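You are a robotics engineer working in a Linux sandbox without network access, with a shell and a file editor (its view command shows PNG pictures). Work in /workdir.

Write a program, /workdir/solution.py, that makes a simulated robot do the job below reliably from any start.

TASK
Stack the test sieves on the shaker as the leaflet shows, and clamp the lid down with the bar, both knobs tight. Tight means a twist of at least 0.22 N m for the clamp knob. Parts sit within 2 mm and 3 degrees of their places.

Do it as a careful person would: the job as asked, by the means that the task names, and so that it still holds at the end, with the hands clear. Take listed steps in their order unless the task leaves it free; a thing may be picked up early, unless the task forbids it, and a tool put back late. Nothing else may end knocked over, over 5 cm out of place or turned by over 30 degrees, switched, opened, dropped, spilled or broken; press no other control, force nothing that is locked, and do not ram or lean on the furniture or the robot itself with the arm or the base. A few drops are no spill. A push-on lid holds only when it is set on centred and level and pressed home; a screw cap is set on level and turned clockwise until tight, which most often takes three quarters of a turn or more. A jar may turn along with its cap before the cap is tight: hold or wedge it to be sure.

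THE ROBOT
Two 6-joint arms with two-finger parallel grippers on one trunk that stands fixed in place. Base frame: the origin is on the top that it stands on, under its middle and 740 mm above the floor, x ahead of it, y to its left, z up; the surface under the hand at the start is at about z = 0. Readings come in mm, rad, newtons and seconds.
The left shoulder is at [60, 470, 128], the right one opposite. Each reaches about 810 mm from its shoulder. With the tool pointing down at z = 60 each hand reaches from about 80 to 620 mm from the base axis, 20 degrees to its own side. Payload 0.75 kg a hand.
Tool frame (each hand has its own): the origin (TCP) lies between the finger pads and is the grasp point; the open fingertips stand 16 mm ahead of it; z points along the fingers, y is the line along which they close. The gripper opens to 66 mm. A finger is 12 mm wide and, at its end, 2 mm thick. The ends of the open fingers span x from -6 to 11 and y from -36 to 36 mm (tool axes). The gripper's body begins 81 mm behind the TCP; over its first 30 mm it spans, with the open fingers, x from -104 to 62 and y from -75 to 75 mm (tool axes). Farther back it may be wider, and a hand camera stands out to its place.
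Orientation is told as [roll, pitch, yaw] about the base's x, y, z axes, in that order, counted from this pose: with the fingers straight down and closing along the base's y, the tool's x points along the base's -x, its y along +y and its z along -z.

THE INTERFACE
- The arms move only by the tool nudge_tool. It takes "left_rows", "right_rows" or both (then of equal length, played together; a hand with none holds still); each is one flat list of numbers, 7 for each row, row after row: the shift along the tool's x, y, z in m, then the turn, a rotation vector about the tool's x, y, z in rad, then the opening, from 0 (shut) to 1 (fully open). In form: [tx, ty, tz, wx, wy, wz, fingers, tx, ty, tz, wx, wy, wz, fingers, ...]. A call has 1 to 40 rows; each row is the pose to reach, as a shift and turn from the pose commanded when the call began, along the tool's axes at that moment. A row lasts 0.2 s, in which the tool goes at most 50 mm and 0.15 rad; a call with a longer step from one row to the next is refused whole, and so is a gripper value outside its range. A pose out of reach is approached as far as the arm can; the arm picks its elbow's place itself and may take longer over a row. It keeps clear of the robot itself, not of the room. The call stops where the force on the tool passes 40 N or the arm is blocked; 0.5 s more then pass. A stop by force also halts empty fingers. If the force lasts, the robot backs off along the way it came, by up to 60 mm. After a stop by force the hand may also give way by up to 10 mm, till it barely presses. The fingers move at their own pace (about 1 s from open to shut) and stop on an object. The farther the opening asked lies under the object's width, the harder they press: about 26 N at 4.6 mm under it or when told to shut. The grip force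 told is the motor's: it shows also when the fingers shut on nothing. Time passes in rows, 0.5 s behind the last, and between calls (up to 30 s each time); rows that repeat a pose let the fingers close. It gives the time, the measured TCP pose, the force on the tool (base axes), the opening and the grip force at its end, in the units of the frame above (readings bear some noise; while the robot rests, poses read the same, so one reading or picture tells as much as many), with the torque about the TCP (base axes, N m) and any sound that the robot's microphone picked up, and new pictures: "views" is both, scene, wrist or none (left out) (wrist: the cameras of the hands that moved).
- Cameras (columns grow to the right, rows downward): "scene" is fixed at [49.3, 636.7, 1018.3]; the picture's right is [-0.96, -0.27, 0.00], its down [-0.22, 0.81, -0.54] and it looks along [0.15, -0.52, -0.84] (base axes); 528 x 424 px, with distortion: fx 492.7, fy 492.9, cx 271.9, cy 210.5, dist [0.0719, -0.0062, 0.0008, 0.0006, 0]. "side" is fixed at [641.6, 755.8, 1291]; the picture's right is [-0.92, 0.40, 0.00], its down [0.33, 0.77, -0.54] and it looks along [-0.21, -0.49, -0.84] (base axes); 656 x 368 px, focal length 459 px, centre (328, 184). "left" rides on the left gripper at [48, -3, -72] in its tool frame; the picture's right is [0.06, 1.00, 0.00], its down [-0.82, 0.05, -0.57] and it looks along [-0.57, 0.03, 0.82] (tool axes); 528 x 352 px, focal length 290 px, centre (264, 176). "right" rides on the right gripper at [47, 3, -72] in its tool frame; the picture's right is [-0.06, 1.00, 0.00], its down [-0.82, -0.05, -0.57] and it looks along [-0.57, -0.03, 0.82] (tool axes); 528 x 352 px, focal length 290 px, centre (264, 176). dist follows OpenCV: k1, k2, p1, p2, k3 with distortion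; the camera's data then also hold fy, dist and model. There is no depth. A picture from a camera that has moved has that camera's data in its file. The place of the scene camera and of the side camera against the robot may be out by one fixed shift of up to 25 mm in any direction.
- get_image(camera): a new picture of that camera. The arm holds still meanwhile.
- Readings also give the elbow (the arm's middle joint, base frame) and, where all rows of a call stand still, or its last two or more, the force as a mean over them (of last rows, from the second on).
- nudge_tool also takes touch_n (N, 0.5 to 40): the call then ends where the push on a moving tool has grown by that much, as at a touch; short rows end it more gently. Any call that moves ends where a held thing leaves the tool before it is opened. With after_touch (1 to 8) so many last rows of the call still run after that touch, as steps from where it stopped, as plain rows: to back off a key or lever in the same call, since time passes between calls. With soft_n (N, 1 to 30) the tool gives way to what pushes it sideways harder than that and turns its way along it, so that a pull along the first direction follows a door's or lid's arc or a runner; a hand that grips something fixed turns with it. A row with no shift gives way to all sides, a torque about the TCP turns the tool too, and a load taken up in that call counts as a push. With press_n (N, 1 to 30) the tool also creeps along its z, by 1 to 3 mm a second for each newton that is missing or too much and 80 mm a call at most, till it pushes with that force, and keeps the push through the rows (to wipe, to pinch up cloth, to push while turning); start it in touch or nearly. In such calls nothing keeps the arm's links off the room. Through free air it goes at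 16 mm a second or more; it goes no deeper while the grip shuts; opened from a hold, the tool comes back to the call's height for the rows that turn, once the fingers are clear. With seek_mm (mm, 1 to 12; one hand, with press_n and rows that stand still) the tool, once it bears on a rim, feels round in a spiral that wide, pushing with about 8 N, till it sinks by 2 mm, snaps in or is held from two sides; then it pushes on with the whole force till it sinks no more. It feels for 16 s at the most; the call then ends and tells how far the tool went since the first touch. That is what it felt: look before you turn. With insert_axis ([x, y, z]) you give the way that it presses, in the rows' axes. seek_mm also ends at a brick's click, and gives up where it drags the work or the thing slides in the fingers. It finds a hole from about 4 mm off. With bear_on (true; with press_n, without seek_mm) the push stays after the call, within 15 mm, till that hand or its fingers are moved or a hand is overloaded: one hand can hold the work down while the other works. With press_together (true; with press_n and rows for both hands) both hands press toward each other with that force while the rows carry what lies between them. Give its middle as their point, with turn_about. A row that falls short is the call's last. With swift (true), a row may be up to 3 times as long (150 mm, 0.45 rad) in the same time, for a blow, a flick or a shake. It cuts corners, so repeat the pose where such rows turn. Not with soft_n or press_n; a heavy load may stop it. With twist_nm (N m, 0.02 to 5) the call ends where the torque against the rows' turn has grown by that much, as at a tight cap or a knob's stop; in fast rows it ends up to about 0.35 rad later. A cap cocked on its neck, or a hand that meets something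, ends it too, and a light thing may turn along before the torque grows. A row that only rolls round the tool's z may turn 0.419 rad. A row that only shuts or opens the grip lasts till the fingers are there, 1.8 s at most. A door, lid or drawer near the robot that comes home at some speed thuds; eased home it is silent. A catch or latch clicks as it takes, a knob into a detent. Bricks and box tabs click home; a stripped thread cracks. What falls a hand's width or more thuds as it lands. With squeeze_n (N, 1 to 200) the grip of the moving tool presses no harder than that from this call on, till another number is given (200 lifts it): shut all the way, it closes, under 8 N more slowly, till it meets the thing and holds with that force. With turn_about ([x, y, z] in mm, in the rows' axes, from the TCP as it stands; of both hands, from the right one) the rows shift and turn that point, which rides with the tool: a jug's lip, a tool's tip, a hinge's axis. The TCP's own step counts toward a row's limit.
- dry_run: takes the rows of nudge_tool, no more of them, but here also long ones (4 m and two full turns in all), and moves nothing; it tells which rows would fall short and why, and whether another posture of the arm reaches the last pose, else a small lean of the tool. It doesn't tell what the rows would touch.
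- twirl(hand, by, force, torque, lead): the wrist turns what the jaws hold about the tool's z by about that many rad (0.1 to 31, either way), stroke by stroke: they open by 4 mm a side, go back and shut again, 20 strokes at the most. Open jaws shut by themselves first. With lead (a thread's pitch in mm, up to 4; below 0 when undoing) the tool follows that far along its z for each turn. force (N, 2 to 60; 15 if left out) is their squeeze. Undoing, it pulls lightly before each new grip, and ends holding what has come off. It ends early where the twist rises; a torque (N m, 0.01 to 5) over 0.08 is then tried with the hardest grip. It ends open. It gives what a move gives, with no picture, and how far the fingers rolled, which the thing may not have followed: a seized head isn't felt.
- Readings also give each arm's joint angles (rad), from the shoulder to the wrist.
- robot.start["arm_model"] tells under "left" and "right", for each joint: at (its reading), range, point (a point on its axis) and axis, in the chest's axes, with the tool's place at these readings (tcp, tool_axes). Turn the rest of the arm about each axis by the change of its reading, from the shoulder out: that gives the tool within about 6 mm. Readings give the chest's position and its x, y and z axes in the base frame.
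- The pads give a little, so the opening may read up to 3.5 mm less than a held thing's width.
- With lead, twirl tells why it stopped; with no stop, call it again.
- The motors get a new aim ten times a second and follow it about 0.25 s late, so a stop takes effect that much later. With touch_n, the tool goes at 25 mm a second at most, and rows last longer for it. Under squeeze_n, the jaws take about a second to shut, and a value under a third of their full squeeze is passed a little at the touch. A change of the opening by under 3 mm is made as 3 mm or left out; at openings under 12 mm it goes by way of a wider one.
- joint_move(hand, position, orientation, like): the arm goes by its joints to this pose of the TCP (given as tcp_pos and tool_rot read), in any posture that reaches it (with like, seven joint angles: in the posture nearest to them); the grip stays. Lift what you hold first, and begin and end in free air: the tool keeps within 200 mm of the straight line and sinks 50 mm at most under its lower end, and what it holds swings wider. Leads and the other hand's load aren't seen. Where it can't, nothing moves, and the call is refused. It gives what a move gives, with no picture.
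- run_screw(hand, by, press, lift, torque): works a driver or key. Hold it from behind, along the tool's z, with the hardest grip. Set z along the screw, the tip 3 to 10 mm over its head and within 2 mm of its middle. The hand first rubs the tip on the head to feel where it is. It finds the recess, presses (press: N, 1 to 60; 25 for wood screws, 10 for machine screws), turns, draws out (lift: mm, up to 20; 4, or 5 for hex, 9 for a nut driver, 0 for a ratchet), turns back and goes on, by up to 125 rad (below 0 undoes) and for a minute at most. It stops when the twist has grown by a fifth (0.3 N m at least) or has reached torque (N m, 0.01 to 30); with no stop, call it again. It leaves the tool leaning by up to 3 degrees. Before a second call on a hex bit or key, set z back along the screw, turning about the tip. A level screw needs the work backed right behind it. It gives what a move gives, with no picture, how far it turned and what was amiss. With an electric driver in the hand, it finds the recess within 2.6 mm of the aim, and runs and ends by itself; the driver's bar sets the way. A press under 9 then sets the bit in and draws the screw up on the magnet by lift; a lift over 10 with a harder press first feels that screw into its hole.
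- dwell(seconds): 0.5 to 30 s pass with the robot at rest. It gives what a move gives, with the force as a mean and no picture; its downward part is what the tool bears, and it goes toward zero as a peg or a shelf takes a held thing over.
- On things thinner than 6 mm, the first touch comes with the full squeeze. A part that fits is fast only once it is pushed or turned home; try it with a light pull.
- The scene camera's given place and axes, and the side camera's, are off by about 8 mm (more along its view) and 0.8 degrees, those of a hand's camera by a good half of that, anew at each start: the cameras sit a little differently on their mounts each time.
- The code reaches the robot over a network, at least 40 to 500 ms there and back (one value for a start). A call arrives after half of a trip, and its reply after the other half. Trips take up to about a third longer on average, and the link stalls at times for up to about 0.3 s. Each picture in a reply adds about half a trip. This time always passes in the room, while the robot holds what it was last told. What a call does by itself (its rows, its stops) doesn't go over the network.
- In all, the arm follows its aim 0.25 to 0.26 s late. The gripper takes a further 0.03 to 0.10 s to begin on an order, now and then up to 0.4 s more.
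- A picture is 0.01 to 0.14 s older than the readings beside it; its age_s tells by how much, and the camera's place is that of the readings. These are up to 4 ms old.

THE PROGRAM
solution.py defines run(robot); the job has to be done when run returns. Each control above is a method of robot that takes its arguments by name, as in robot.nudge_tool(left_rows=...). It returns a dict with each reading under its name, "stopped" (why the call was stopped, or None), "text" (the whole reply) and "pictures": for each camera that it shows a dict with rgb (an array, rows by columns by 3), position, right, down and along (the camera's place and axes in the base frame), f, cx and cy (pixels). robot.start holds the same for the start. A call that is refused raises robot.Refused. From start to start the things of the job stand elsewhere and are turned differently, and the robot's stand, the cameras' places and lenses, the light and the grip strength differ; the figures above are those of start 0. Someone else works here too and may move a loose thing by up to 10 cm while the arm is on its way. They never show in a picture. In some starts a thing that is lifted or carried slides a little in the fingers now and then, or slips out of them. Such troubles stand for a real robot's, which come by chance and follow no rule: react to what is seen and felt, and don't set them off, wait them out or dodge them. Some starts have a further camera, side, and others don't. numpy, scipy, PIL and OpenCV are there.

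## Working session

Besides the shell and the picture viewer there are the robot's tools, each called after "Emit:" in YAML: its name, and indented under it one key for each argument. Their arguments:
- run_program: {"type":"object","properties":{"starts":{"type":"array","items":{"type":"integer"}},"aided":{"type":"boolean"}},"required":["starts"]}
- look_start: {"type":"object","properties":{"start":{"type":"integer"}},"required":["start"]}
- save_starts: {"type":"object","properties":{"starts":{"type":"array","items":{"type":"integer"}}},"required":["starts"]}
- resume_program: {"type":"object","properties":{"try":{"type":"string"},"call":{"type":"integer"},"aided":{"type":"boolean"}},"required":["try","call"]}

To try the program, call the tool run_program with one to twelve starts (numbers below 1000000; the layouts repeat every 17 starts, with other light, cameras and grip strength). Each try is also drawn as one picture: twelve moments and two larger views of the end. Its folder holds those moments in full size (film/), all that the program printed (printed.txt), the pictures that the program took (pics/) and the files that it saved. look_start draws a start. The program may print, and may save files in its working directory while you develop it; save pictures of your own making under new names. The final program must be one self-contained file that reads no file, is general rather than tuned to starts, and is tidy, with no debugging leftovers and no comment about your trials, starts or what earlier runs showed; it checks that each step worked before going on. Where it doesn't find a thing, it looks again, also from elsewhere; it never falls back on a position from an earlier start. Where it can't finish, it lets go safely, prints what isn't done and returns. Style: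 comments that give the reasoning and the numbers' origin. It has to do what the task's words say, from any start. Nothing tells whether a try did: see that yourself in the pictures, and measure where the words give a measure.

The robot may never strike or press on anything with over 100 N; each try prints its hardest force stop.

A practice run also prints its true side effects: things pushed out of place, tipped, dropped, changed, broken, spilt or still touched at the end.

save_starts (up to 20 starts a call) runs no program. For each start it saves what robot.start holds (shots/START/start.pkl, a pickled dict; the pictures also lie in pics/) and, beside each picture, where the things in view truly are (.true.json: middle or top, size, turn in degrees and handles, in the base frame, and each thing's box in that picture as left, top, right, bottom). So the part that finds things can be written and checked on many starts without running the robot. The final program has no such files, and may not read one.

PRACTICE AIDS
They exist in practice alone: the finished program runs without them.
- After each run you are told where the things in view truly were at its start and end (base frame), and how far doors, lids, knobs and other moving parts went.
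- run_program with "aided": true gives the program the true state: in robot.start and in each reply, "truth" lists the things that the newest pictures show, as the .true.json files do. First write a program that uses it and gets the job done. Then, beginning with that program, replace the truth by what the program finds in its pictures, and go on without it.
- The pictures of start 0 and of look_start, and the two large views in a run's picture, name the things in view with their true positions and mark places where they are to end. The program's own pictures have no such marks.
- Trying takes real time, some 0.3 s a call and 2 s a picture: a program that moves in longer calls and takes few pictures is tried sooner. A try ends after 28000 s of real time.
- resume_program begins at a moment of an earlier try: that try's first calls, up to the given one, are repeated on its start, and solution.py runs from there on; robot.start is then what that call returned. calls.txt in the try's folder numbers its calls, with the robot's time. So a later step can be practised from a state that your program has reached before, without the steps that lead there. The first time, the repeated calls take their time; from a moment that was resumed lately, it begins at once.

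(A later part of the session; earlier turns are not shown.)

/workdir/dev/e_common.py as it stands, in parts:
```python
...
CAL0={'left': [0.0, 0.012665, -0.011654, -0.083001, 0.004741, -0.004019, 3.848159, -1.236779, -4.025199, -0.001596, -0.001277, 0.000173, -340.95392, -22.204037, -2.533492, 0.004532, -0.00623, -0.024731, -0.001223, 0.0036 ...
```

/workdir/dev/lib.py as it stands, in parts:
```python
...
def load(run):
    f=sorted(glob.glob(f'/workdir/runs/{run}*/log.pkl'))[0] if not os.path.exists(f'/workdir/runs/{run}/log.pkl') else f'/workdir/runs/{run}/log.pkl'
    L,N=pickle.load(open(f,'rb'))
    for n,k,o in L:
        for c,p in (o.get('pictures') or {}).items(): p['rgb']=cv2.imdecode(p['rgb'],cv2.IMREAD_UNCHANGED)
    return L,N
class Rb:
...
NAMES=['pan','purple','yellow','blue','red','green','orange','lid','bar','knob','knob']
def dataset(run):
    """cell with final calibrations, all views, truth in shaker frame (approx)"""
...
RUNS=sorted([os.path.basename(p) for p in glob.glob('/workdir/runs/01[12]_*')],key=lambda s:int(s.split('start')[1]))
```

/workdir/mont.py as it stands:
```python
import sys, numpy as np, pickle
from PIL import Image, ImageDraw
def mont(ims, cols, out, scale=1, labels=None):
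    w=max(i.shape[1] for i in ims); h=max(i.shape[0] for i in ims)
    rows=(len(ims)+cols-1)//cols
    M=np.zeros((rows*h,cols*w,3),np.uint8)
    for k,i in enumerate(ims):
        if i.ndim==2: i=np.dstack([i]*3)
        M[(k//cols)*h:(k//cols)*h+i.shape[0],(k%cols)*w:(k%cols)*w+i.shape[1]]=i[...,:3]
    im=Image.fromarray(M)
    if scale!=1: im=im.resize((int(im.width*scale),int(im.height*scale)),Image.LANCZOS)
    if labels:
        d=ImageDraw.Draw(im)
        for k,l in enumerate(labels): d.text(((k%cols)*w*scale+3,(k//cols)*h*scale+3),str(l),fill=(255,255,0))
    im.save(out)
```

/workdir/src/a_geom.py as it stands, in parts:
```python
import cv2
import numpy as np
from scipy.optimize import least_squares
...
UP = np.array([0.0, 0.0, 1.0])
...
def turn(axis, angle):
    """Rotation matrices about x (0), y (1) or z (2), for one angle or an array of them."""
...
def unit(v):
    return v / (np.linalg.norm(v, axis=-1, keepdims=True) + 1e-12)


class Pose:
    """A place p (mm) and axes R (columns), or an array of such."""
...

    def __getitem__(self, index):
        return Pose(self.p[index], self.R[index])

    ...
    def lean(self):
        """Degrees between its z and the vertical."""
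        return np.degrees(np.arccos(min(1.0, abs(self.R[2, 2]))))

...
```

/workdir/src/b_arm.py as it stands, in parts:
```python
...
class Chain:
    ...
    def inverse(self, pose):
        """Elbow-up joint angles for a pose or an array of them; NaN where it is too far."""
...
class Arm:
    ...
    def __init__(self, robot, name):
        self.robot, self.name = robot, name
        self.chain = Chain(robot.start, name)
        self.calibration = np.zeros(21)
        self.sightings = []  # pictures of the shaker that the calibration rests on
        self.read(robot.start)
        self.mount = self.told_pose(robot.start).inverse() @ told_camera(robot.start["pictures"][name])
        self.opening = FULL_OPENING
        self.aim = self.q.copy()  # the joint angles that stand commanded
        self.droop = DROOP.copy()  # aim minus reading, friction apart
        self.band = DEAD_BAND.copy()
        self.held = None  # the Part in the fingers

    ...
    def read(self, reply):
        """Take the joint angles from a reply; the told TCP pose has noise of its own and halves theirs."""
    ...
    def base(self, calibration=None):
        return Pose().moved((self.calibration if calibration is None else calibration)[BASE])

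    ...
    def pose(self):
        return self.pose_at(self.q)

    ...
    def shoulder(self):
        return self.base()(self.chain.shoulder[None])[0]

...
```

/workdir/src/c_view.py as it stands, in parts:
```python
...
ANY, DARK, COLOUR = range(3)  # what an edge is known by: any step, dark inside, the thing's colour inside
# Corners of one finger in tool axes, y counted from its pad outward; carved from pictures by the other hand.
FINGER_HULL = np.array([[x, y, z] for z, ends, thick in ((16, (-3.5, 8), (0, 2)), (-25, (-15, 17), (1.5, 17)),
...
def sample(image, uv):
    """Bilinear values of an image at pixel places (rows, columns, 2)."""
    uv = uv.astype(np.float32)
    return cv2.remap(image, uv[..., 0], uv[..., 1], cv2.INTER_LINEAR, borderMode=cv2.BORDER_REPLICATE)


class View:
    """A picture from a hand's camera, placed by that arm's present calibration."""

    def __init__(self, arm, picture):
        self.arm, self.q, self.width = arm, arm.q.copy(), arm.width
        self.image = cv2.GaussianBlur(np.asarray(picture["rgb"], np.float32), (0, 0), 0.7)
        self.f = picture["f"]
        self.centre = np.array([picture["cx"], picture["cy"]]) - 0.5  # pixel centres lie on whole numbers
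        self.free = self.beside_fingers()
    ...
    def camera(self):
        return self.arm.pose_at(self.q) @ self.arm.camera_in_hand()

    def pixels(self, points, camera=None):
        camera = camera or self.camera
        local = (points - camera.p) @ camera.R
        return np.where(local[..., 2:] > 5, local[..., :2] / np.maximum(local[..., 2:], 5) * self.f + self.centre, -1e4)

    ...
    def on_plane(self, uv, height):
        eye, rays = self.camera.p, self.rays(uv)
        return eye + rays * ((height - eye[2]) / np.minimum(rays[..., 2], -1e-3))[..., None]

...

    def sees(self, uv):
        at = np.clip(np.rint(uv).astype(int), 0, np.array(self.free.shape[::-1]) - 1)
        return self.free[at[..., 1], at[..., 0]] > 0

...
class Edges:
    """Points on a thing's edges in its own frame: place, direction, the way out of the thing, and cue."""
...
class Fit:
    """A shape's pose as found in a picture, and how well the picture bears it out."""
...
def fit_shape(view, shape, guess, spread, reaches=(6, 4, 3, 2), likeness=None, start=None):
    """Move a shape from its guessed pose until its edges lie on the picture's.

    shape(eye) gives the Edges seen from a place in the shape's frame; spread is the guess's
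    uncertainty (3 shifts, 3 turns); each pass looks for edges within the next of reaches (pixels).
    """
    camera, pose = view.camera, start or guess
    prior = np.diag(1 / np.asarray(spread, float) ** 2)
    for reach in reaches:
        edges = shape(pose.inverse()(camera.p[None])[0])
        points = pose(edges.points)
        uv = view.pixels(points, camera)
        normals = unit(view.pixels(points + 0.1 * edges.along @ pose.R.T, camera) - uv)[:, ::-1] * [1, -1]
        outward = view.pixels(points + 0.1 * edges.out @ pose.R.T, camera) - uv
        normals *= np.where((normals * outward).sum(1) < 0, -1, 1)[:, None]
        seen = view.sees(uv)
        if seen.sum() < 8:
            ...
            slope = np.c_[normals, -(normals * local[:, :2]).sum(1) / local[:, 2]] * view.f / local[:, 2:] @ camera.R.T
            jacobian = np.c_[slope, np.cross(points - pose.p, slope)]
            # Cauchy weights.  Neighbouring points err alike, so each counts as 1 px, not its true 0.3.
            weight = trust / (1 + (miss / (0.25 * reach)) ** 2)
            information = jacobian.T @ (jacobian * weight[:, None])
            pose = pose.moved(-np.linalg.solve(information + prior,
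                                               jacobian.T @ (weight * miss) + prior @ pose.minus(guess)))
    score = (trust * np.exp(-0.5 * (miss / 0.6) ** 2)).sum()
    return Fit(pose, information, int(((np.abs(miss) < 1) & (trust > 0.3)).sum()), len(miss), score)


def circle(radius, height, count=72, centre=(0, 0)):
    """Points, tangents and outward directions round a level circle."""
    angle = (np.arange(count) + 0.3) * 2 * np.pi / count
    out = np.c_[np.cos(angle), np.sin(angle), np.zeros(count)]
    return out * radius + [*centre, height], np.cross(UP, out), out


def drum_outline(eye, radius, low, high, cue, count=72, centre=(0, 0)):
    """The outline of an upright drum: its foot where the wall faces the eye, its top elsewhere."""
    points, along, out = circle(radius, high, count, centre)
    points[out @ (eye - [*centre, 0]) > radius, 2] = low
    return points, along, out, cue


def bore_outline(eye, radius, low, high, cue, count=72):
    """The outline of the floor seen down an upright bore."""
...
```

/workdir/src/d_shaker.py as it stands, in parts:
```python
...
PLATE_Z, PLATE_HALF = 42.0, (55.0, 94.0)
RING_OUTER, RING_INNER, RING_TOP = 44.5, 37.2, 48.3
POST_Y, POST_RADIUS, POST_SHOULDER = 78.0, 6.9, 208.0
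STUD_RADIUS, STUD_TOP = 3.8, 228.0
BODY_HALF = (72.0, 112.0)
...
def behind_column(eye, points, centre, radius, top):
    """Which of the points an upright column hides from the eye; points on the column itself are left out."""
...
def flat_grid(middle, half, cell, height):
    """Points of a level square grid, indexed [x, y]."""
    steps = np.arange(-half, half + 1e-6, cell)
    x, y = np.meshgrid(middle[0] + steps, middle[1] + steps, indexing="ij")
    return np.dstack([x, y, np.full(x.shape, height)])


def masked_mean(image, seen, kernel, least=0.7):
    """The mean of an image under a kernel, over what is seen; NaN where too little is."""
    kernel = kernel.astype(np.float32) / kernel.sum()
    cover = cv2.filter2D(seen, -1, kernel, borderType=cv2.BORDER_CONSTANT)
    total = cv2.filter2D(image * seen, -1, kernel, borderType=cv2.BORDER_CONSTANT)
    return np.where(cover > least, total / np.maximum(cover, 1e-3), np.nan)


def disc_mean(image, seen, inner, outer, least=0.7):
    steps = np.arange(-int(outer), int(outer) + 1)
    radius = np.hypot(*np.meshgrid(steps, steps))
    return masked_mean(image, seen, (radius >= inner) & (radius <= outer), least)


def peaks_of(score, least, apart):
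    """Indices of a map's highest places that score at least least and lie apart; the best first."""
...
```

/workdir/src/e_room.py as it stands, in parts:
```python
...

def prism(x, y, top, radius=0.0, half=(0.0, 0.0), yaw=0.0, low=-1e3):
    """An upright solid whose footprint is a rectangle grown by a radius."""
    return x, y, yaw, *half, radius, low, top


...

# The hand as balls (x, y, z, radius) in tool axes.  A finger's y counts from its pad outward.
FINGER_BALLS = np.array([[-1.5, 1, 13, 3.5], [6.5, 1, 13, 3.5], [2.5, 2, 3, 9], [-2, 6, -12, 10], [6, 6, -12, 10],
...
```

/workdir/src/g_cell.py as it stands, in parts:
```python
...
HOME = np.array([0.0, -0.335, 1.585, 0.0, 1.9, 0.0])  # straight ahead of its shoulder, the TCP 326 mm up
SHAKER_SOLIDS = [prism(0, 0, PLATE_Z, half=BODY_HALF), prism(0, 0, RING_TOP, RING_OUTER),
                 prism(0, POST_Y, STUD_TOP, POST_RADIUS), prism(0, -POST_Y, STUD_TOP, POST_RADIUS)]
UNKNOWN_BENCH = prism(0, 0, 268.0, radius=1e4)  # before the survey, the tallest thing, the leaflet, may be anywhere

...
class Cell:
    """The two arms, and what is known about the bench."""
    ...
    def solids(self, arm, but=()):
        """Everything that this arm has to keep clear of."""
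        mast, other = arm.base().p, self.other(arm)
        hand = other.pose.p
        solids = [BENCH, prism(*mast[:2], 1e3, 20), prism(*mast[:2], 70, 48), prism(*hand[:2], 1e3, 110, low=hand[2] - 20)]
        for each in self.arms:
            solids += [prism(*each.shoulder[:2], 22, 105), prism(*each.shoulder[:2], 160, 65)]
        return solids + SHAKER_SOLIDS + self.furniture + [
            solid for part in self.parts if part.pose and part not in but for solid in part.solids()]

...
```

View /workdir/tmp/a.png

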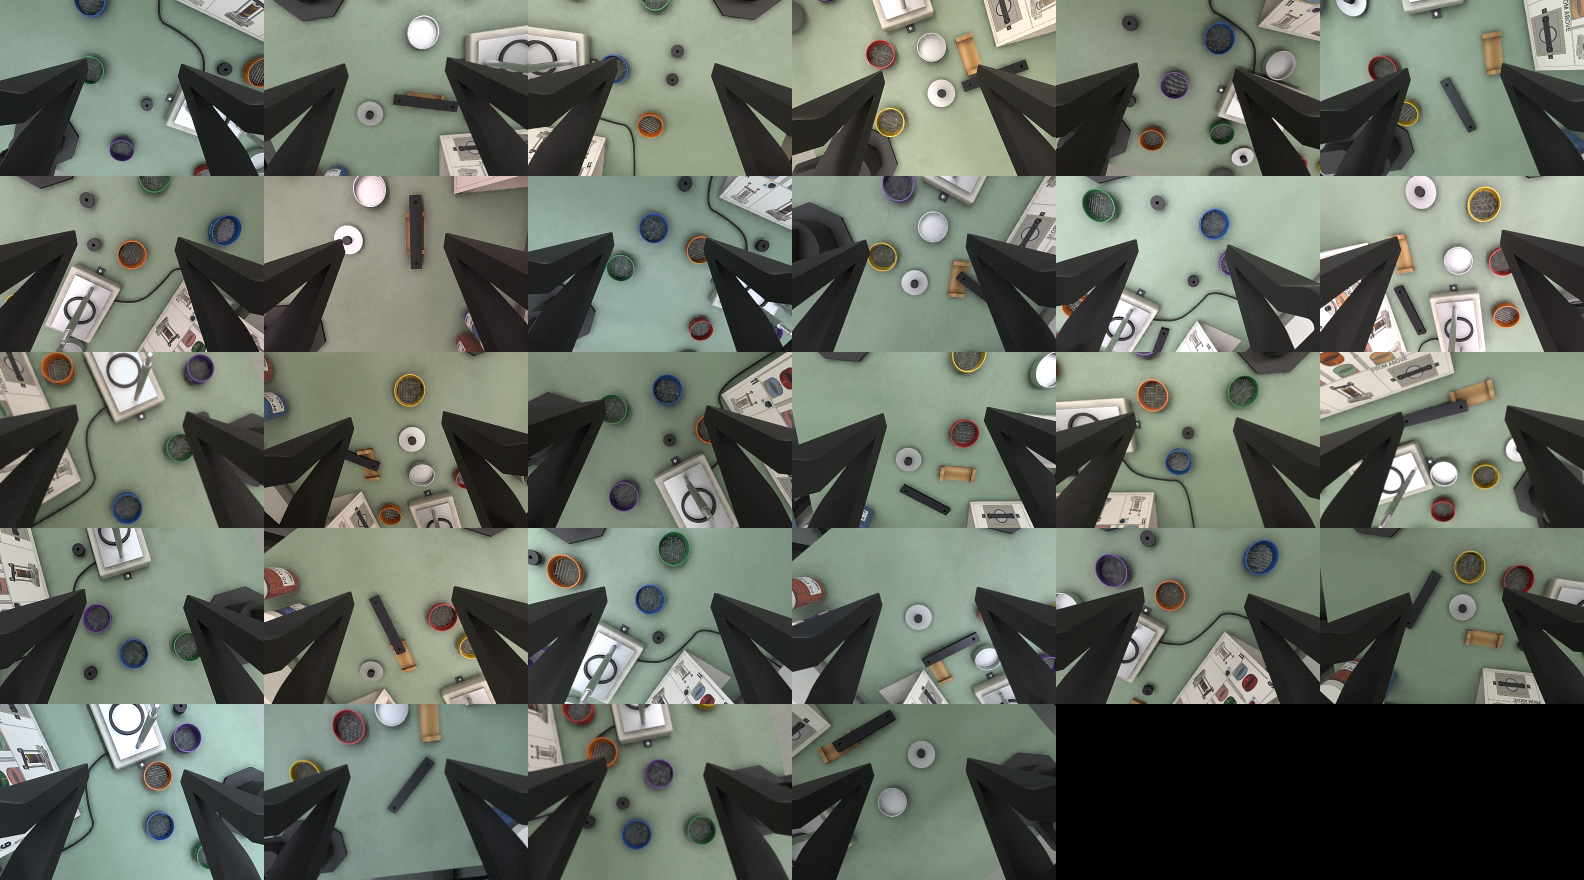

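```bash
cd /workdir && python3 - <<'EOF'
exec(open('dev/lib.py').read())
col={n:[] for n in NAMES+['rest']}
for run in RUNS:
    c,V,T=dataset(run)
    for a in c.arms:
        vs=[v for v in V if v.arm is a and v.survey]
        b=np.median([np.median(v.image[v.free>0],0) for v in vs],0)
        for t,n in list(zip(T['all'],NAMES[:7]))+[(T['bar rest'],'rest')]:
            if n=='pan': continue
            for v in vs:
                g=flat_grid(np.r_[t['centre'][:2]]+T['shift'][:2],46,1.5,18).reshape(1,-1,3)
                uv=v.pixels(g)
                if not v.sees(uv).all(): continue
                p=sample(v.image,uv)[0]/b*[135,150,132]
                ab=np.c_[p[:,0]-p[:,1],(p[:,0]+p[:,1]-2*p[:,2])/np.sqrt(3)]/(p.mean(1)+15)[:,None]
                s=np.hypot(*ab.T); k=s>np.percentile(s,88)
                m=np.median(ab[k],0); col[n].append([np.degrees(np.arctan2(m[1],m[0])),np.hypot(*m),np.median(p[k].mean(1))])
for n,x in col.items():
    if x: x=np.array(x); print(n,len(x),'hue',np.percentile(x[:,0],[0,5,50,95,100]),'sat',np.percentile(x[:,1],[0,5,50,100]),'val',np.percentile(x[:,2],[0,50,100]))
EOF
cat > dev/dims.py <<'EOF'
exec(open('dev/lib.py').read()); exec(open('dev/e_common.py').read())
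L=pickle.load(open('runs/004_start0/log.pkl','rb')); c=Cell(Rb(L[0][2])); V=[]
for a in c.arms: a.calibration=np.array(CAL0[a.name]); a.sightings=[0]*5
for n,k,o in L[1:]:
    for a in c.arms:
        if a.name in o.get('pictures',{}): a.read(o); v=View(a,o['pictures'][a.name]); v.rgb=o['pictures'][a.name]['rgb']; V.append(v)
def draw(v,shape,pose,S=3):
    im=cv2.resize(v.rgb,None,fx=S,fy=S,interpolation=cv2.INTER_CUBIC)
    e=shape(pose.inverse()(v.camera.p[None])[0]); uv=(v.pixels(pose(e.points))+.5)*S-.5
    for p in uv: cv2.circle(im,(int(round(p[0])),int(round(p[1]))),1,(255,0,255),-1)
    m=np.clip(uv.mean(0).astype(int),[380,270],[528*S-380,352*S-270]); return im[m[1]-270:m[1]+270,m[0]-380:m[0]+380][::-1,::-1]
def front(run,eye):
    p,a,o=run; k=o@eye>np.hypot(*p[0,:2]); return p[k],a[k],o[k],ANY
def pan(e): return Edges((*circle(40.3,27,120),ANY),(*circle(37.4,27,120),ANY),front(circle(40.3,7,120),e),front(circle(34,0,120),e),bore_outline(e,34.5,7,27,ANY,120)) 
def lid(e): return Edges(drum_outline(e,40,7,10,ANY,120),drum_outline(e,12,10,26,DARK,48),front(circle(34,0,120),e))
def knob(e): return Edges(drum_outline(e,18,6,20,DARK,60),(*circle(4.2,20,24),ANY),front(circle(9,0,40),e))
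out=[]
for i,shape,xy in ((17,pan,(235,-206)),(18,pan,(235,-206)),(19,lid,(444,-384)),(20,lid,(444,-384)),(12,knob,(288,201)),(10,pan,None)):
    v=V[i]
    g=v.arm.base()(np.array([[*xy,0.]]))[0]*[1,1,0] if xy else v.on_plane(np.array([286.,160]),22)*[1,1,0]
    best=max((fit_shape(v,shape,Pose(g+[dx,dy,0]),[20,20,.1,.001,.001,1e-4],(12,8,5,3,2)) for dx in(-8,0,8) for dy in (-8,0,8)),key=lambda f:f.score)
    f=fit_shape(v,shape,best.pose,[20,20,2,.005,.005,1e-4],(4,3,2)); print(i,f.pose.p,f.share,f.pose.lean()); out.append(draw(v,shape,f.pose))
mont(out,2,'tmp/a.png')
EOF
python3 dev/dims.py
```

```text
purple 25 hue [-66.98 -66.57 -64.3  -62.68 -61.06] sat [0.37 0.41 0.51 0.6 ] val [42.98 54.4  80.76]
yellow 25 hue [75.28 75.31 75.98 76.95 77.28] sat [0.77 0.83 1.   1.19] val [ 59.14  79.37 101.72]
blue 25 hue [-112.42 -112.34 -111.4  -110.31 -109.74] sat [0.63 0.67 0.78 0.93] val [47.51 61.44 72.59]
red 26 hue [31.6  32.18 32.91 33.47 33.52] sat [0.78 0.81 1.11 1.23] val [36.27 47.76 78.94]
green 19 hue [160.78 160.92 163.39 165.71 166.53] sat [0.37 0.4  0.52 0.63] val [35.71 53.54 82.3 ]
orange 25 hue [50.15 50.48 52.41 53.94 54.22] sat [0.91 0.91 1.12 1.28] val [48.76 68.57 83.52]
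rest 28 hue [60.03 60.3  61.67 63.82 64.08] sat [0.43 0.45 0.57 0.62] val [ 48.42 113.13 125.59]
17 [ -91.94 -225.55   -0.79] 0.6131386861313869 0.3375444530902938
18 [ -92.35 -225.07   -0.5 ] 0.6530612244897959 0.3398017742458444
19 [ 123.6  -403.39   -1.63] 0.6118721461187214 0.3394571103320261
20 [ 117.55 -403.92   -0.89] 0.7609756097560976 0.2049294048972055
12 [-38.73 179.08  -0.73] 0.6213592233009708 0.033940358531730004
10 [  3.77 374.04   1.12] 0.4642857142857143 0.38215148642378516
```

View /workdir/tmp/a.png

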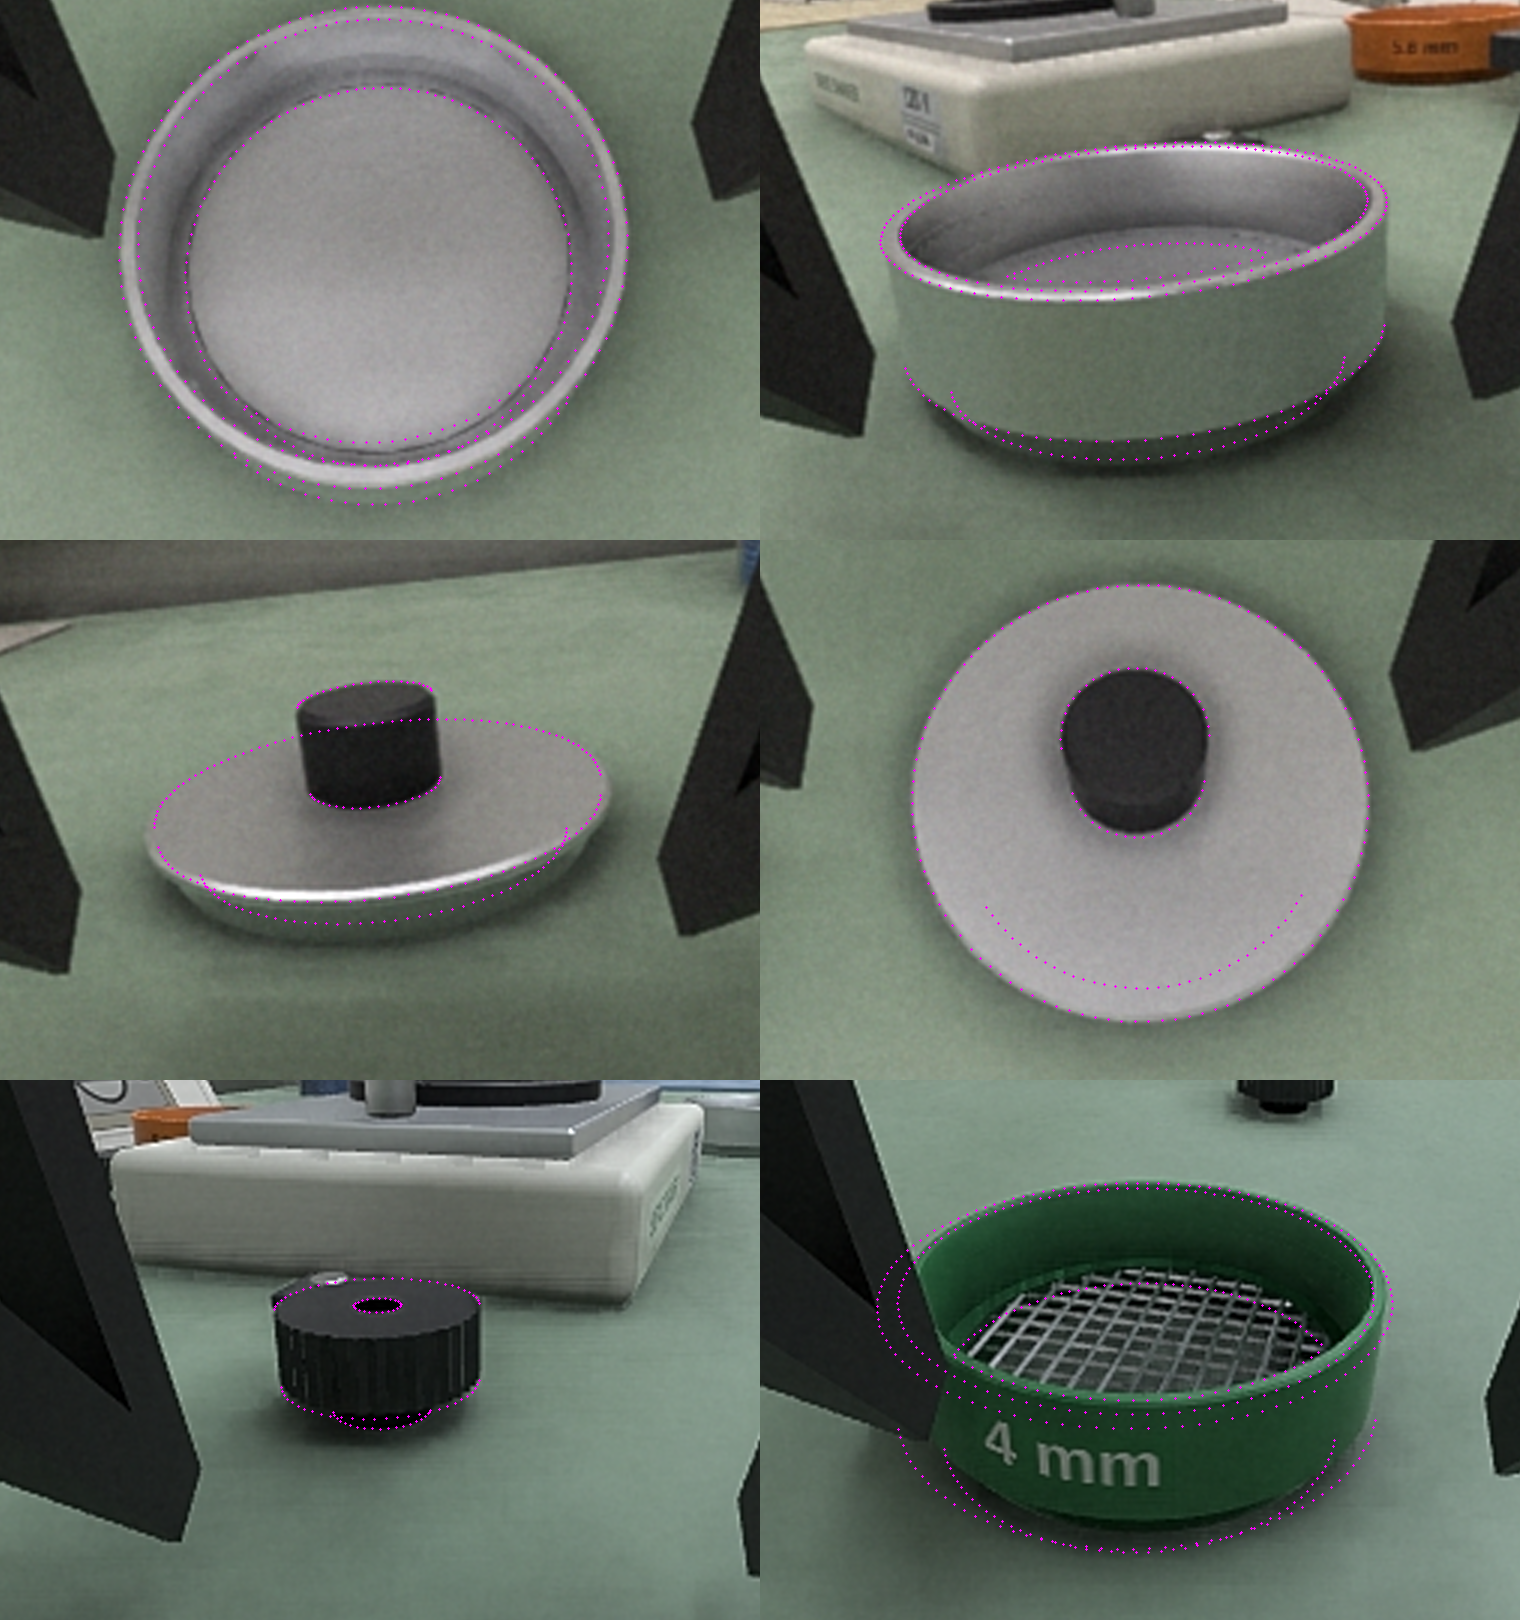

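```bash
cd /workdir && python3 - <<'EOF'
s=open('src/c_view.py').read()
s=s.replace("import","import")
s=s.replace('''    def sees(self, uv):''','''    @cached_property
    def tones(self):
        return Tones(self.image * (BENCH_GREEN / self.arm.bench_colour).astype(np.float32))

    def sees(self, uv):''')
s=s.replace('''class View:''','''def ramp(value, zero, one):
    return np.clip((value - zero) / (one - zero), 0, 1)


class Tones:
    """How much (0 to 1) each pixel of a colour-balanced picture looks like bare bench, black, or bare metal and paper."""

    def __init__(self, image):
        self.chroma = self.chroma_of(image)
        self.saturation, value = np.abs(self.chroma), image.mean(2) / BENCH_GREEN.mean()
        self.dark = ramp(value, 0.62, 0.42) * ramp(self.saturation, 0.45, 0.3)
        # Grey lies 0.13 from the bench's faint green, which takes a little smoothing to tell from grain.
        off_green = np.abs(self.chroma_of(cv2.GaussianBlur(image, (0, 0), 1.0)) - self.chroma_of(BENCH_GREEN))
        self.bare = ramp(off_green, 0.1, 0.06) * ramp(value, 0.4, 0.55) * ramp(value, 1.45, 1.3)
        self.pale = (1 - self.bare) * ramp(value, 0.6, 0.8) * ramp(self.saturation, 0.35, 0.25)

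    @staticmethod
    def chroma_of(rgb):
        """Hue as the angle and saturation as the size of a complex number; the 15 calms black pixels."""
        r, g, b = np.moveaxis(rgb, -1, 0)
        return (r - g + 0.577j * (r + g - 2 * b)) / ((r + g + b) / 3 + 15)

    def hued(self, hue, saturation):
        """How much each pixel looks like paint of this hue (degrees) and saturation, even if blurred or shaded."""
        off = np.abs(np.angle(self.chroma * np.exp(-1j * np.radians(hue)), deg=True))
        # Strong paints keep their hue within 3 degrees; weak ones are pulled about by what they blur into.
        slack = 9 / saturation ** 1.5
        return (ramp(off, 1.3 * slack, 0.7 * slack) * ramp(self.saturation, 0.38 * saturation, 0.7 * saturation)).astype(np.float32)


class View:''')
s=s.replace("# Corners of one finger","BENCH_GREEN = np.array([135.0, 150.0, 132.0])  # the bench's colour where the shaker's plate looks grey\n# Corners of one finger")
# generalised prior
s=s.replace('''    uncertainty (3 shifts, 3 turns); each pass''','''    uncertainty (3 shifts, 3 turns, or a covariance); each pass''')
s=s.replace("    prior = np.diag(1 / np.asarray(spread, float) ** 2)\n","    prior = np.linalg.inv(np.diag(np.square(spread)) if np.ndim(spread) == 1 else spread)\n")
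s=s.replace("    return Fit(pose, information, int(","    return Fit(pose, information, int(")
open('src/c_view.py','w').write(s)
s=open('src/a_geom.py').read()
s=s.replace("import cv2\n","from functools import cached_property\n\nimport cv2\n")
s=s.replace('''    def __getitem__(self, index):''','''    def __bool__(self):
        return True

    def __getitem__(self, index):''') if 0 else s
open('src/a_geom.py','w').write(s)
s=open('src/b_arm.py').read()
s=s.replace("        self.read(robot.start)\n","        self.bench_colour = BENCH_GREEN  # as this hand's camera shows it\n        self.read(robot.start)\n")
open('src/b_arm.py','w').write(s)

s=open('src/e_room.py').read()
a=s.index('def prism'); b=s.index('# The hand as balls')
s=s[:a]+'''class Prism:
    """An upright solid whose footprint is a rectangle grown by a radius."""

    def __init__(self, place, top, radius=0.0, half=(0.0, 0.0), yaw=0.0, low=-1e3):
        self.place, self.top, self.radius, self.half, self.yaw, self.low = place, top, radius, half, yaw, low

    def aside(self, x, y):
        x, y = x - self.place[0], y - self.place[1]
        if any(self.half):
            cos, sin = np.cos(self.yaw), np.sin(self.yaw)
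            x, y = (np.maximum(np.abs(cos * x + sin * y) - self.half[0], 0),
                    np.maximum(np.abs(cos * y - sin * x) - self.half[1], 0))
        return np.sqrt(x * x + y * y) - self.radius


class Patches:
    """Upright solids whose footprints are the marked cells of the bench's map."""

    def __init__(self, marked, top):
        self.top, self.low = top, -1e3
        self.distance = cv2.distanceTransform((~marked).astype(np.uint8), cv2.DIST_L2, 5) * MAP_CELL - MAP_CELL / 2

    def aside(self, x, y):
        return self.distance[map_index(x), map_index(y)]


MAP_HALF, MAP_CELL = 850.0, 5.0  # the bench's map reaches this far from the shaker each way


def map_index(value):
    return np.rint((np.clip(value, -MAP_HALF, MAP_HALF) + MAP_HALF) / MAP_CELL).astype(int)


def gaps(points, solids):
    """How far each point (..., 3) is from the nearest solid."""
    x, y, z = np.ascontiguousarray(np.moveaxis(points, -1, 0))
    gap = np.full(z.shape, 1e3)
    for solid in solids:
        aside, above = solid.aside(x, y), np.maximum(z - solid.top, solid.low - z)
        corner = np.sqrt(aside * aside + above * above)
        gap = np.minimum(gap, np.where((aside > 0) & (above > 0), corner, np.maximum(aside, above)))
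    return gap


BENCH = Prism((0, 0), 0.0, radius=1e4)

'''+s[b:]
open('src/e_room.py','w').write(s)
s=open('src/g_cell.py').read()
import re
s=s.replace('''[prism(0, 0, PLATE_Z, half=BODY_HALF), prism(0, 0, RING_TOP, RING_OUTER),
                 prism(0, POST_Y, STUD_TOP, POST_RADIUS), prism(0, -POST_Y, STUD_TOP, POST_RADIUS)]''','''[Prism((0, 0), PLATE_Z, half=BODY_HALF), Prism((0, 0), RING_TOP, RING_OUTER),
                 Prism((0, 0), 8.0, half=(14, 138))]  # the last: the tabs that it is screwed down by
POSTS = [Prism((0, y), STUD_TOP, POST_RADIUS) for y in (-POST_Y, POST_Y)]''')
s=s.replace("prism(0, 0, 268.0","Prism((0, 0), 268.0").replace("prism(*mast[:2],","Prism(mast,").replace("prism(*hand[:2],","Prism(hand,").replace("prism(*each.shoulder[:2],","Prism(each.shoulder,")
s=s.replace("SHAKER_SOLIDS + self.furniture","SHAKER_SOLIDS + POSTS + self.furniture")
open('src/g_cell.py','w').write(s)
EOF
cat > src/f_parts.py <<'EOF'


# ---------------------------------------------------------------- the parts
# Sizes (mm) are from fits to close hand-camera pictures.  A part's frame lies under its middle, z up.

class Overhead:
    """A picture's tones as seen from straight above, for things about 16 mm over a level."""

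    CELL = 2.0

    def __init__(self, view, level=0.0, middle=None, half=420):
        self.view, self.level = view, level
        eye = view.camera.p
        if middle is None:
            middle = eye + np.clip(view.on_plane(view.centre, level) - eye, -150, 150)
        self.grid = flat_grid(middle, half, self.CELL, level + 16)
        self.uv = view.pixels(self.grid)
        # Seen flatter than 35 degrees, things smear too much for flat templates.
        self.seen = (view.sees(self.uv) & (unit(eye - self.grid)[..., 2] > 0.57)).astype(np.float32)

    def ring(self, tone, inner, outer, least=0.7):
        """The mean of a tone over a ring (mm) round each cell; 0 where too little of the ring is seen."""
        return np.nan_to_num(disc_mean(sample(tone, self.uv), self.seen, inner / self.CELL, outer / self.CELL, least))

    def poses(self, score, least):
        return [Pose(self.grid[at] - 16 * UP) for at in peaks_of(score, least, 30 / self.CELL)[:4]]


class Part:
    """A loose part.  Its pose is None while it isn't known where it lies."""

    radius = height = 0.0
    spread = np.array([15, 15, 1.5, 0.004, 0.004, 1e-4])  # of a pose guessed for it on a level top

    def __init__(self, name):
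        self.name, self.pose, self.placed = name, None, False
        self.seen_from = np.inf  # how far off the camera was that gave the pose

    def likeness(self, view):
        return None

    def fit(self, view, guess, spread, within):
        """Its pose in the picture, looked for within so many mm of the guess."""
        reach = np.clip(within * view.f / np.linalg.norm(guess.p - view.camera.p), 3, 24)
        return fit_shape(view, self.edges, guess, spread, np.geomspace(reach, 2, 3 + int(reach / 4)), self.likeness(view))

    def solids(self):
        axis = self.pose.R[:, 2]
        middle = self.pose.p + axis * self.height / 2
        flat, aslant = abs(axis[2]), np.hypot(*axis[:2])
        return [Prism(middle, middle[2] + flat * self.height / 2 + aslant * self.radius, self.radius + aslant * 3)]


class Dish(Part):
    """The pan or a sieve: a 20 mm wall on a tapered skirt that drops into the one below."""

    radius, inner, height, skirt = 40.1, 37.4, 27.0, 7.0


class Pan(Dish):
    def edges(self, eye):
        # Its polished outside mirrors the bench, so only the rim and the floor show.
        return Edges((*circle(self.radius, self.height, 96), ANY), (*circle(self.inner, self.height, 48), ANY))

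    def candidates(self, overhead):
        tones = overhead.view.tones
        score = (overhead.ring(tones.pale, 0, 34) - 2 * overhead.ring(tones.dark, 0, 18)
                 - overhead.ring(tones.pale, 48, 58, 0.4))
        return overhead.poses(score, 0.4)


class Sieve(Dish):
    def __init__(self, name, hue, saturation):
        super().__init__(name + " sieve")
        self.hue, self.saturation = hue, saturation

    def likeness(self, view):
        return view.tones.hued(self.hue, self.saturation)

    def edges(self, eye):
        return Edges(drum_outline(eye, self.radius, self.skirt, self.height, COLOUR, 96),
                     bore_outline(eye, self.inner, self.height - 0.1, self.height, ANY, 48))

    def candidates(self, overhead):
        paint = self.likeness(overhead.view)
        score = overhead.ring(paint, 35, 42, 0.55) - overhead.ring(paint, 0, 20, 0.3) - overhead.ring(paint, 56, 62, 0.3)
        return overhead.poses(score, 0.22)


class Lid(Part):
    radius, height, skirt, disc_top, knob_radius = 40.0, 26.0, 7.0, 10.0, 12.0

    def edges(self, eye):
        points, along, out, cue = drum_outline(eye, self.radius, 8.5, 9.5, ANY, 96)
        clear = ~behind_column(eye, points, (0, 0), self.knob_radius + 1, self.height + 1)
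        return Edges((points[clear], along[clear], out[clear], cue),
                     drum_outline(eye, self.knob_radius, self.disc_top, self.height, DARK, 36))

    def candidates(self, overhead):
        tones = overhead.view.tones
        score = (np.minimum(overhead.ring(tones.pale, 20, 34), overhead.ring(tones.dark, 0, 10))
                 - overhead.ring(tones.pale, 48, 58, 0.4))
        return overhead.poses(score, 0.35)


class Knob(Part):
    radius, height, boss, bore = 18.0, 20.0, 6.0, 4.2

    def edges(self, eye):
        return Edges(drum_outline(eye, self.radius, self.boss, self.height, DARK, 60))

    def candidates(self, overhead):
        tones = overhead.view.tones
        score = np.minimum(overhead.ring(tones.dark, 0, 16), overhead.ring(tones.bare, 26, 34, 0.5)) \
            - overhead.ring(tones.dark, 24, 30, 0.5)
        return overhead.poses(score, 0.45)


class Bar(Part):
    """It lies along its own y, as it does on the posts."""

    half, height, hole = (15.0, 95.0), 12.0, 5.0
    radius = half[0]
    spread = np.array([15, 15, 7, 0.06, 0.06, 0.1])  # it may lie on its rest, or lean on it

    def edges(self, eye):
        runs = []
        for axis, count in ((0, 48), (1, 14)):
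            for side in (-1, 1):
                out, along = side * np.eye(3)[axis], np.eye(3)[1 - axis]
                line = out * self.half[axis] + np.linspace(-0.95, 0.95, count)[:, None] * along * self.half[1 - axis]
                runs.append((line + (0 if out @ eye > self.half[axis] else self.height) * UP, along, out, DARK))
        return Edges(*runs)

    def candidates(self, overhead):
        dark, found = sample(overhead.view.tones.dark, overhead.uv)[::2, ::2].copy(), []
        x, y = np.meshgrid(*[np.arange(-112, 113, 2 * overhead.CELL)] * 2, indexing="ij")
        yaws, scores = np.radians(np.arange(0, 180, 6)), []
        for yaw in yaws:
            across, along = np.abs(np.cos(yaw) * x + np.sin(yaw) * y), np.abs(np.cos(yaw) * y - np.sin(yaw) * x)
            on, beside, beyond = (masked_mean(dark, overhead.seen[::2, ::2].copy(), kernel, least) for kernel, least in (
                ((across < 13) & (along < 93), 0.7), ((np.abs(across - 30) < 6) & (along < 93), 0.4),
                ((across < 13) & (np.abs(along - 106) < 6), 0.25)))
            scores.append(np.nan_to_num(on - beside - 0.3 * beyond))
        for at in peaks_of(np.max(scores, 0), 0.6, 12)[:3]:
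            found.append(Pose(overhead.grid[::2, ::2][at] - 10 * UP, turn(2, yaws[np.array(scores)[:, at[0], at[1]].argmax()])))
        return found

    def solids(self):
        ends = self.pose(np.array([[0, side * self.half[1], self.height] for side in (-1, 1)]))
        return [Prism(self.pose.p, ends[:, 2].max(), half=self.half, yaw=self.pose.yaw(), low=ends[:, 2].min() - self.height)]


# Hue (degrees) and saturation of each sieve's paint in balanced pictures, as Tones counts them.
SIEVE_PAINTS = {"purple": (-64, 0.55), "yellow": (76, 1.0), "blue": (-111, 0.8), "red": (33, 1.1),
                "green": (163, 0.55), "orange": (52, 1.1)}
EOF
cat > dev/t_det.py <<'EOF'
exec(open('dev/lib.py').read())
parts=[Pan('pan')]+[Sieve(n,*p) for n,p in SIEVE_PAINTS.items()]+[Lid('lid'),Bar('bar'),Knob('knob')]
R=[]
for run in RUNS:
    c,V,T=dataset(run); t0=time.time()
    for a in c.arms: a.bench_colour=np.median([np.median(v.image[v.free>0],0) for v in V if v.arm is a and v.survey],0)
    tr=[np.r_[t['centre'][:2]]+T['shift'][:2] for t in T['all'][:11]]
    for v in V:
        o=Overhead(v)
        for j,p in enumerate(parts):
            for g in p.candidates(o):
                f=p.fit(v,g,p.spread,9)
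                d=[np.linalg.norm(f.pose.p[:2]-t) for t in tr]; k=int(np.argmin(d)); good=NAMES[k]==NAMES[j] and d[k]<30
                R.append(dict(run=run,i=v.i,survey=v.survey,name=NAMES[j],k=k,good=good,share=f.share,matched=f.matched,score=f.score,p=f.pose.p,err=f.pose.p[:2]-tr[k],near=NAMES[k] if d[k]<60 else '',base=f.pose.p-T['shift'],lean=f.pose.lean()))
    print(run,round((time.time()-t0)/len(V),2),[sum(r['run']==run and r['good'] and r['k']==k and r['share']>.6 for r in R) for k in range(11)])
pickle.dump(R,open('tmp/det.pkl','wb'))
for n in NAMES[:10]:
    g=[r for r in R if r['name']==n and r['good']]; b=[r for r in R if r['name']==n and not r['good']]
    print(n,len(g),'share',np.percentile([r['share'] for r in g],[0,5,20,50]),'matched',np.percentile([r['matched'] for r in g],[0,5,50]),'bad',len(b),[(r['run'][9:],r['i'],round(r['share'],2),r['matched'],r['near'],r['base'][:2].astype(int).tolist()) for r in sorted(b,key=lambda r:-r['share'])[:5]])
EOF
python3 dev/t_det.py
```

```text
011_start0 0.8 [np.int64(9), np.int64(2), np.int64(5), np.int64(3), np.int64(8), np.int64(6), np.int64(12), np.int64(4), np.int64(9), np.int64(15), np.int64(10)]
012_start1 0.79 [np.int64(11), np.int64(3), np.int64(4), np.int64(9), np.int64(8), np.int64(5), np.int64(7), np.int64(5), np.int64(6), np.int64(6), np.int64(4)]
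012_start2 0.84 [np.int64(16), np.int64(5), np.int64(7), np.int64(10), np.int64(6), np.int64(11), np.int64(5), np.int64(10), np.int64(4), np.int64(4), np.int64(4)]
012_start3 0.81 [np.int64(11), np.int64(5), np.int64(14), np.int64(2), np.int64(5), np.int64(3), np.int64(6), np.int64(5), np.int64(6), np.int64(6), np.int64(8)]
011_start4 0.83 [np.int64(9), np.int64(4), np.int64(8), np.int64(6), np.int64(13), np.int64(4), np.int64(12), np.int64(6), np.int64(3), np.int64(5), np.int64(15)]
012_start5 0.8 [np.int64(9), np.int64(4), np.int64(8), np.int64(5), np.int64(4), np.int64(7), np.int64(14), np.int64(6), np.int64(15), np.int64(8), np.int64(3)]
012_start6 0.81 [np.int64(14), np.int64(3), np.int64(5), np.int64(3), np.int64(8), np.int64(5), np.int64(10), np.int64(6), np.int64(3), np.int64(2), np.int64(7)]
012_start7 0.78 [np.int64(13), np.int64(5), np.int64(4), np.int64(4), np.int64(10), np.int64(5), np.int64(11), np.int64(5), np.int64(3), np.int64(13), np.int64(11)]
012_start8 0.81 [np.int64(10), np.int64(2), np.int64(9), np.int64(14), np.int64(11), np.int64(3), np.int64(7), np.int64(3), np.int64(12), np.int64(15), np.int64(10)]
012_start9 0.82 [np.int64(9), np.int64(10), np.int64(11), np.int64(3), np.int64(7), np.int64(3), np.int64(10), np.int64(4), np.int64(4), np.int64(5), np.int64(15)]
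012_start10 0.83 [np.int64(13), np.int64(2), np.int64(8), np.int64(4), np.int64(6), np.int64(2), np.int64(10), np.int64(5), np.int64(7), np.int64(14), np.int64(1)]
012_start11 0.8 [np.int64(11), np.int64(2), np.int64(7), np.int64(3), np.int64(6), np.int64(1), np.int64(10), np.int64(9), np.int64(3), np.int64(15), np.int64(6)]
012_start13 0.79 [np.int64(13), np.int64(6), np.int64(7), np.int64(4), np.int64(8), np.int64(1), np.int64(10), np.int64(12), np.int64(5), np.int64(7), np.int64(5)]
012_start16 0.78 [np.int64(12), np.int64(2), np.int64(11), np.int64(3), np.int64(12), np.int64(2), np.int64(14), np.int64(7), np.int64(4), np.int64(6), np.int64(4)]
pan 184 share [0.09 0.33 0.67 0.79] matched [  7.    35.15 101.5 ] bad 1097 [('7', 14, 0.82, 118, 'yellow', [123, -160]), ('7', 6, 0.81, 89, 'yellow', [124, -157]), ('2', 9, 0.81, 116, 'yellow', [180, -359]), ('16', 15, 0.78, 113, 'lid', [333, -280]), ('3', 25, 0.78, 35, '', [588, 256])]
purple 141 share [0.38 0.42 0.49 0.57] matched [28. 44. 69.] bad 27 [('13', 6, 0.27, 17, '', [128, 261]), ('6', 61, 0.25, 16, '', [50, 220]), ('1', 46, 0.24, 18, '', [58, 56]), ('0', 38, 0.24, 17, '', [67, 282]), ('6', 61, 0.21, 14, '', [71, 242])]
yellow 113 share [0.55 0.6  0.65 0.77] matched [42. 54. 89.] bad 27 [('13', 4, 0.29, 16, '', [67, -282]), ('10', 11, 0.28, 22, '', [124, -39]), ('11', 19, 0.24, 26, '', [231, -144]), ('9', 4, 0.24, 20, '', [240, -193]), ('2', 18, 0.23, 18, '', [175, -285])]
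blue 90 share [0.24 0.49 0.61 0.69] matched [14.   53.45 90.5 ] bad 28 [('0', 55, 0.5, 38, '', [710, -520]), ('1', 53, 0.43, 33, '', [683, -592]), ('8', 59, 0.33, 28, '', [661, -613]), ('1', 42, 0.29, 22, '', [326, 227]), ('5', 41, 0.26, 20, '', [450, 370])]
red 153 share [0.19 0.48 0.58 0.65] matched [14. 46. 84.] bad 42 [('9', 4, 0.28, 25, '', [242, -190]), ('5', 13, 0.25, 21, '', [179, -98]), ('2', 9, 0.22, 20, '', [185, -151]), ('10', 16, 0.22, 17, '', [223, -144]), ('4', 47, 0.21, 16, '', [101, 76])]
green 77 share [0.5  0.54 0.58 0.7 ] matched [41.  57.8 84. ] bad 15 [('7', 9, 0.27, 22, '', [171, 477]), ('5', 43, 0.21, 17, '', [177, 256]), ('1', 6, 0.2, 14, '', [74, 287]), ('0', 19, 0.19, 15, '', [278, 341]), ('8', 49, 0.18, 17, '', [218, 304])]
orange 153 share [0.24 0.57 0.65 0.76] matched [16.  53.6 92. ] bad 51 [('13', 24, 0.36, 27, '', [293, 217]), ('8', 63, 0.32, 32, '', [650, -81]), ('0', 19, 0.29, 28, '', [559, -53]), ('10', 11, 0.29, 21, 'knob', [55, 312]), ('0', 27, 0.26, 20, '', [546, -82])]
lid 90 share [0.44 0.68 0.92 1.  ] matched [ 37.    60.85 130.  ] bad 34 [('9', 4, 0.62, 46, '', [642, 154]), ('4', 4, 0.61, 59, '', [625, -52]), ('2', 4, 0.5, 51, '', [611, -70]), ('7', 54, 0.5, 54, '', [611, 79]), ('8', 24, 0.49, 38, '', [536, -91])]
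bar 90 share [0.32 0.47 0.85 0.99] matched [ 25.    49.45 101.  ] bad 146 [('0', 36, 0.94, 84, 'bar', [441, -188]), ('8', 18, 0.87, 97, 'bar', [406, -275]), ('5', 25, 0.86, 80, 'bar', [495, -74]), ('8', 59, 0.85, 93, '', [406, -281]), ('0', 50, 0.84, 69, 'bar', [445, -159])]
knob 259 share [0.3  0.47 0.83 1.  ] matched [ 9. 20. 60.] bad 355 [('0', 9, 0.78, 25, '', [449, -127]), ('6', 38, 0.72, 43, '', [318, -1]), ('6', 28, 0.71, 22, '', [-51, -85]), ('7', 9, 0.71, 29, 'purple', [174, 198]), ('0', 22, 0.7, 31, 'green', [314, 384])]
```

```bash
cd /workdir && python3 - <<'EOF'
exec(open('dev/lib.py').read())
ims=[]
for run,i in (('012_start7',14),('012_start3',None),('012_start5',None),('012_start16',None),('011_start4',None)):
    c,V,T=dataset(run)
    for a in c.arms: a.bench_colour=np.median([np.median(v.image[v.free>0],0) for v in V if v.arm is a and v.survey],0)
    v=[v for v in V if v.i==i][0] if i else [v for v in V if v.survey][7]
    t=v.tones; ims+=[v.rgb,(np.dstack([t.pale,t.bare,t.dark])*255).astype(np.uint8),np.clip(np.dstack([128+800*t.chroma.real,128+800*t.chroma.imag,128+0*t.dark]),0,255).astype(np.uint8)]
mont(ims,3,'tmp/a.png',.9)
EOF
```

```text
(no output)
```

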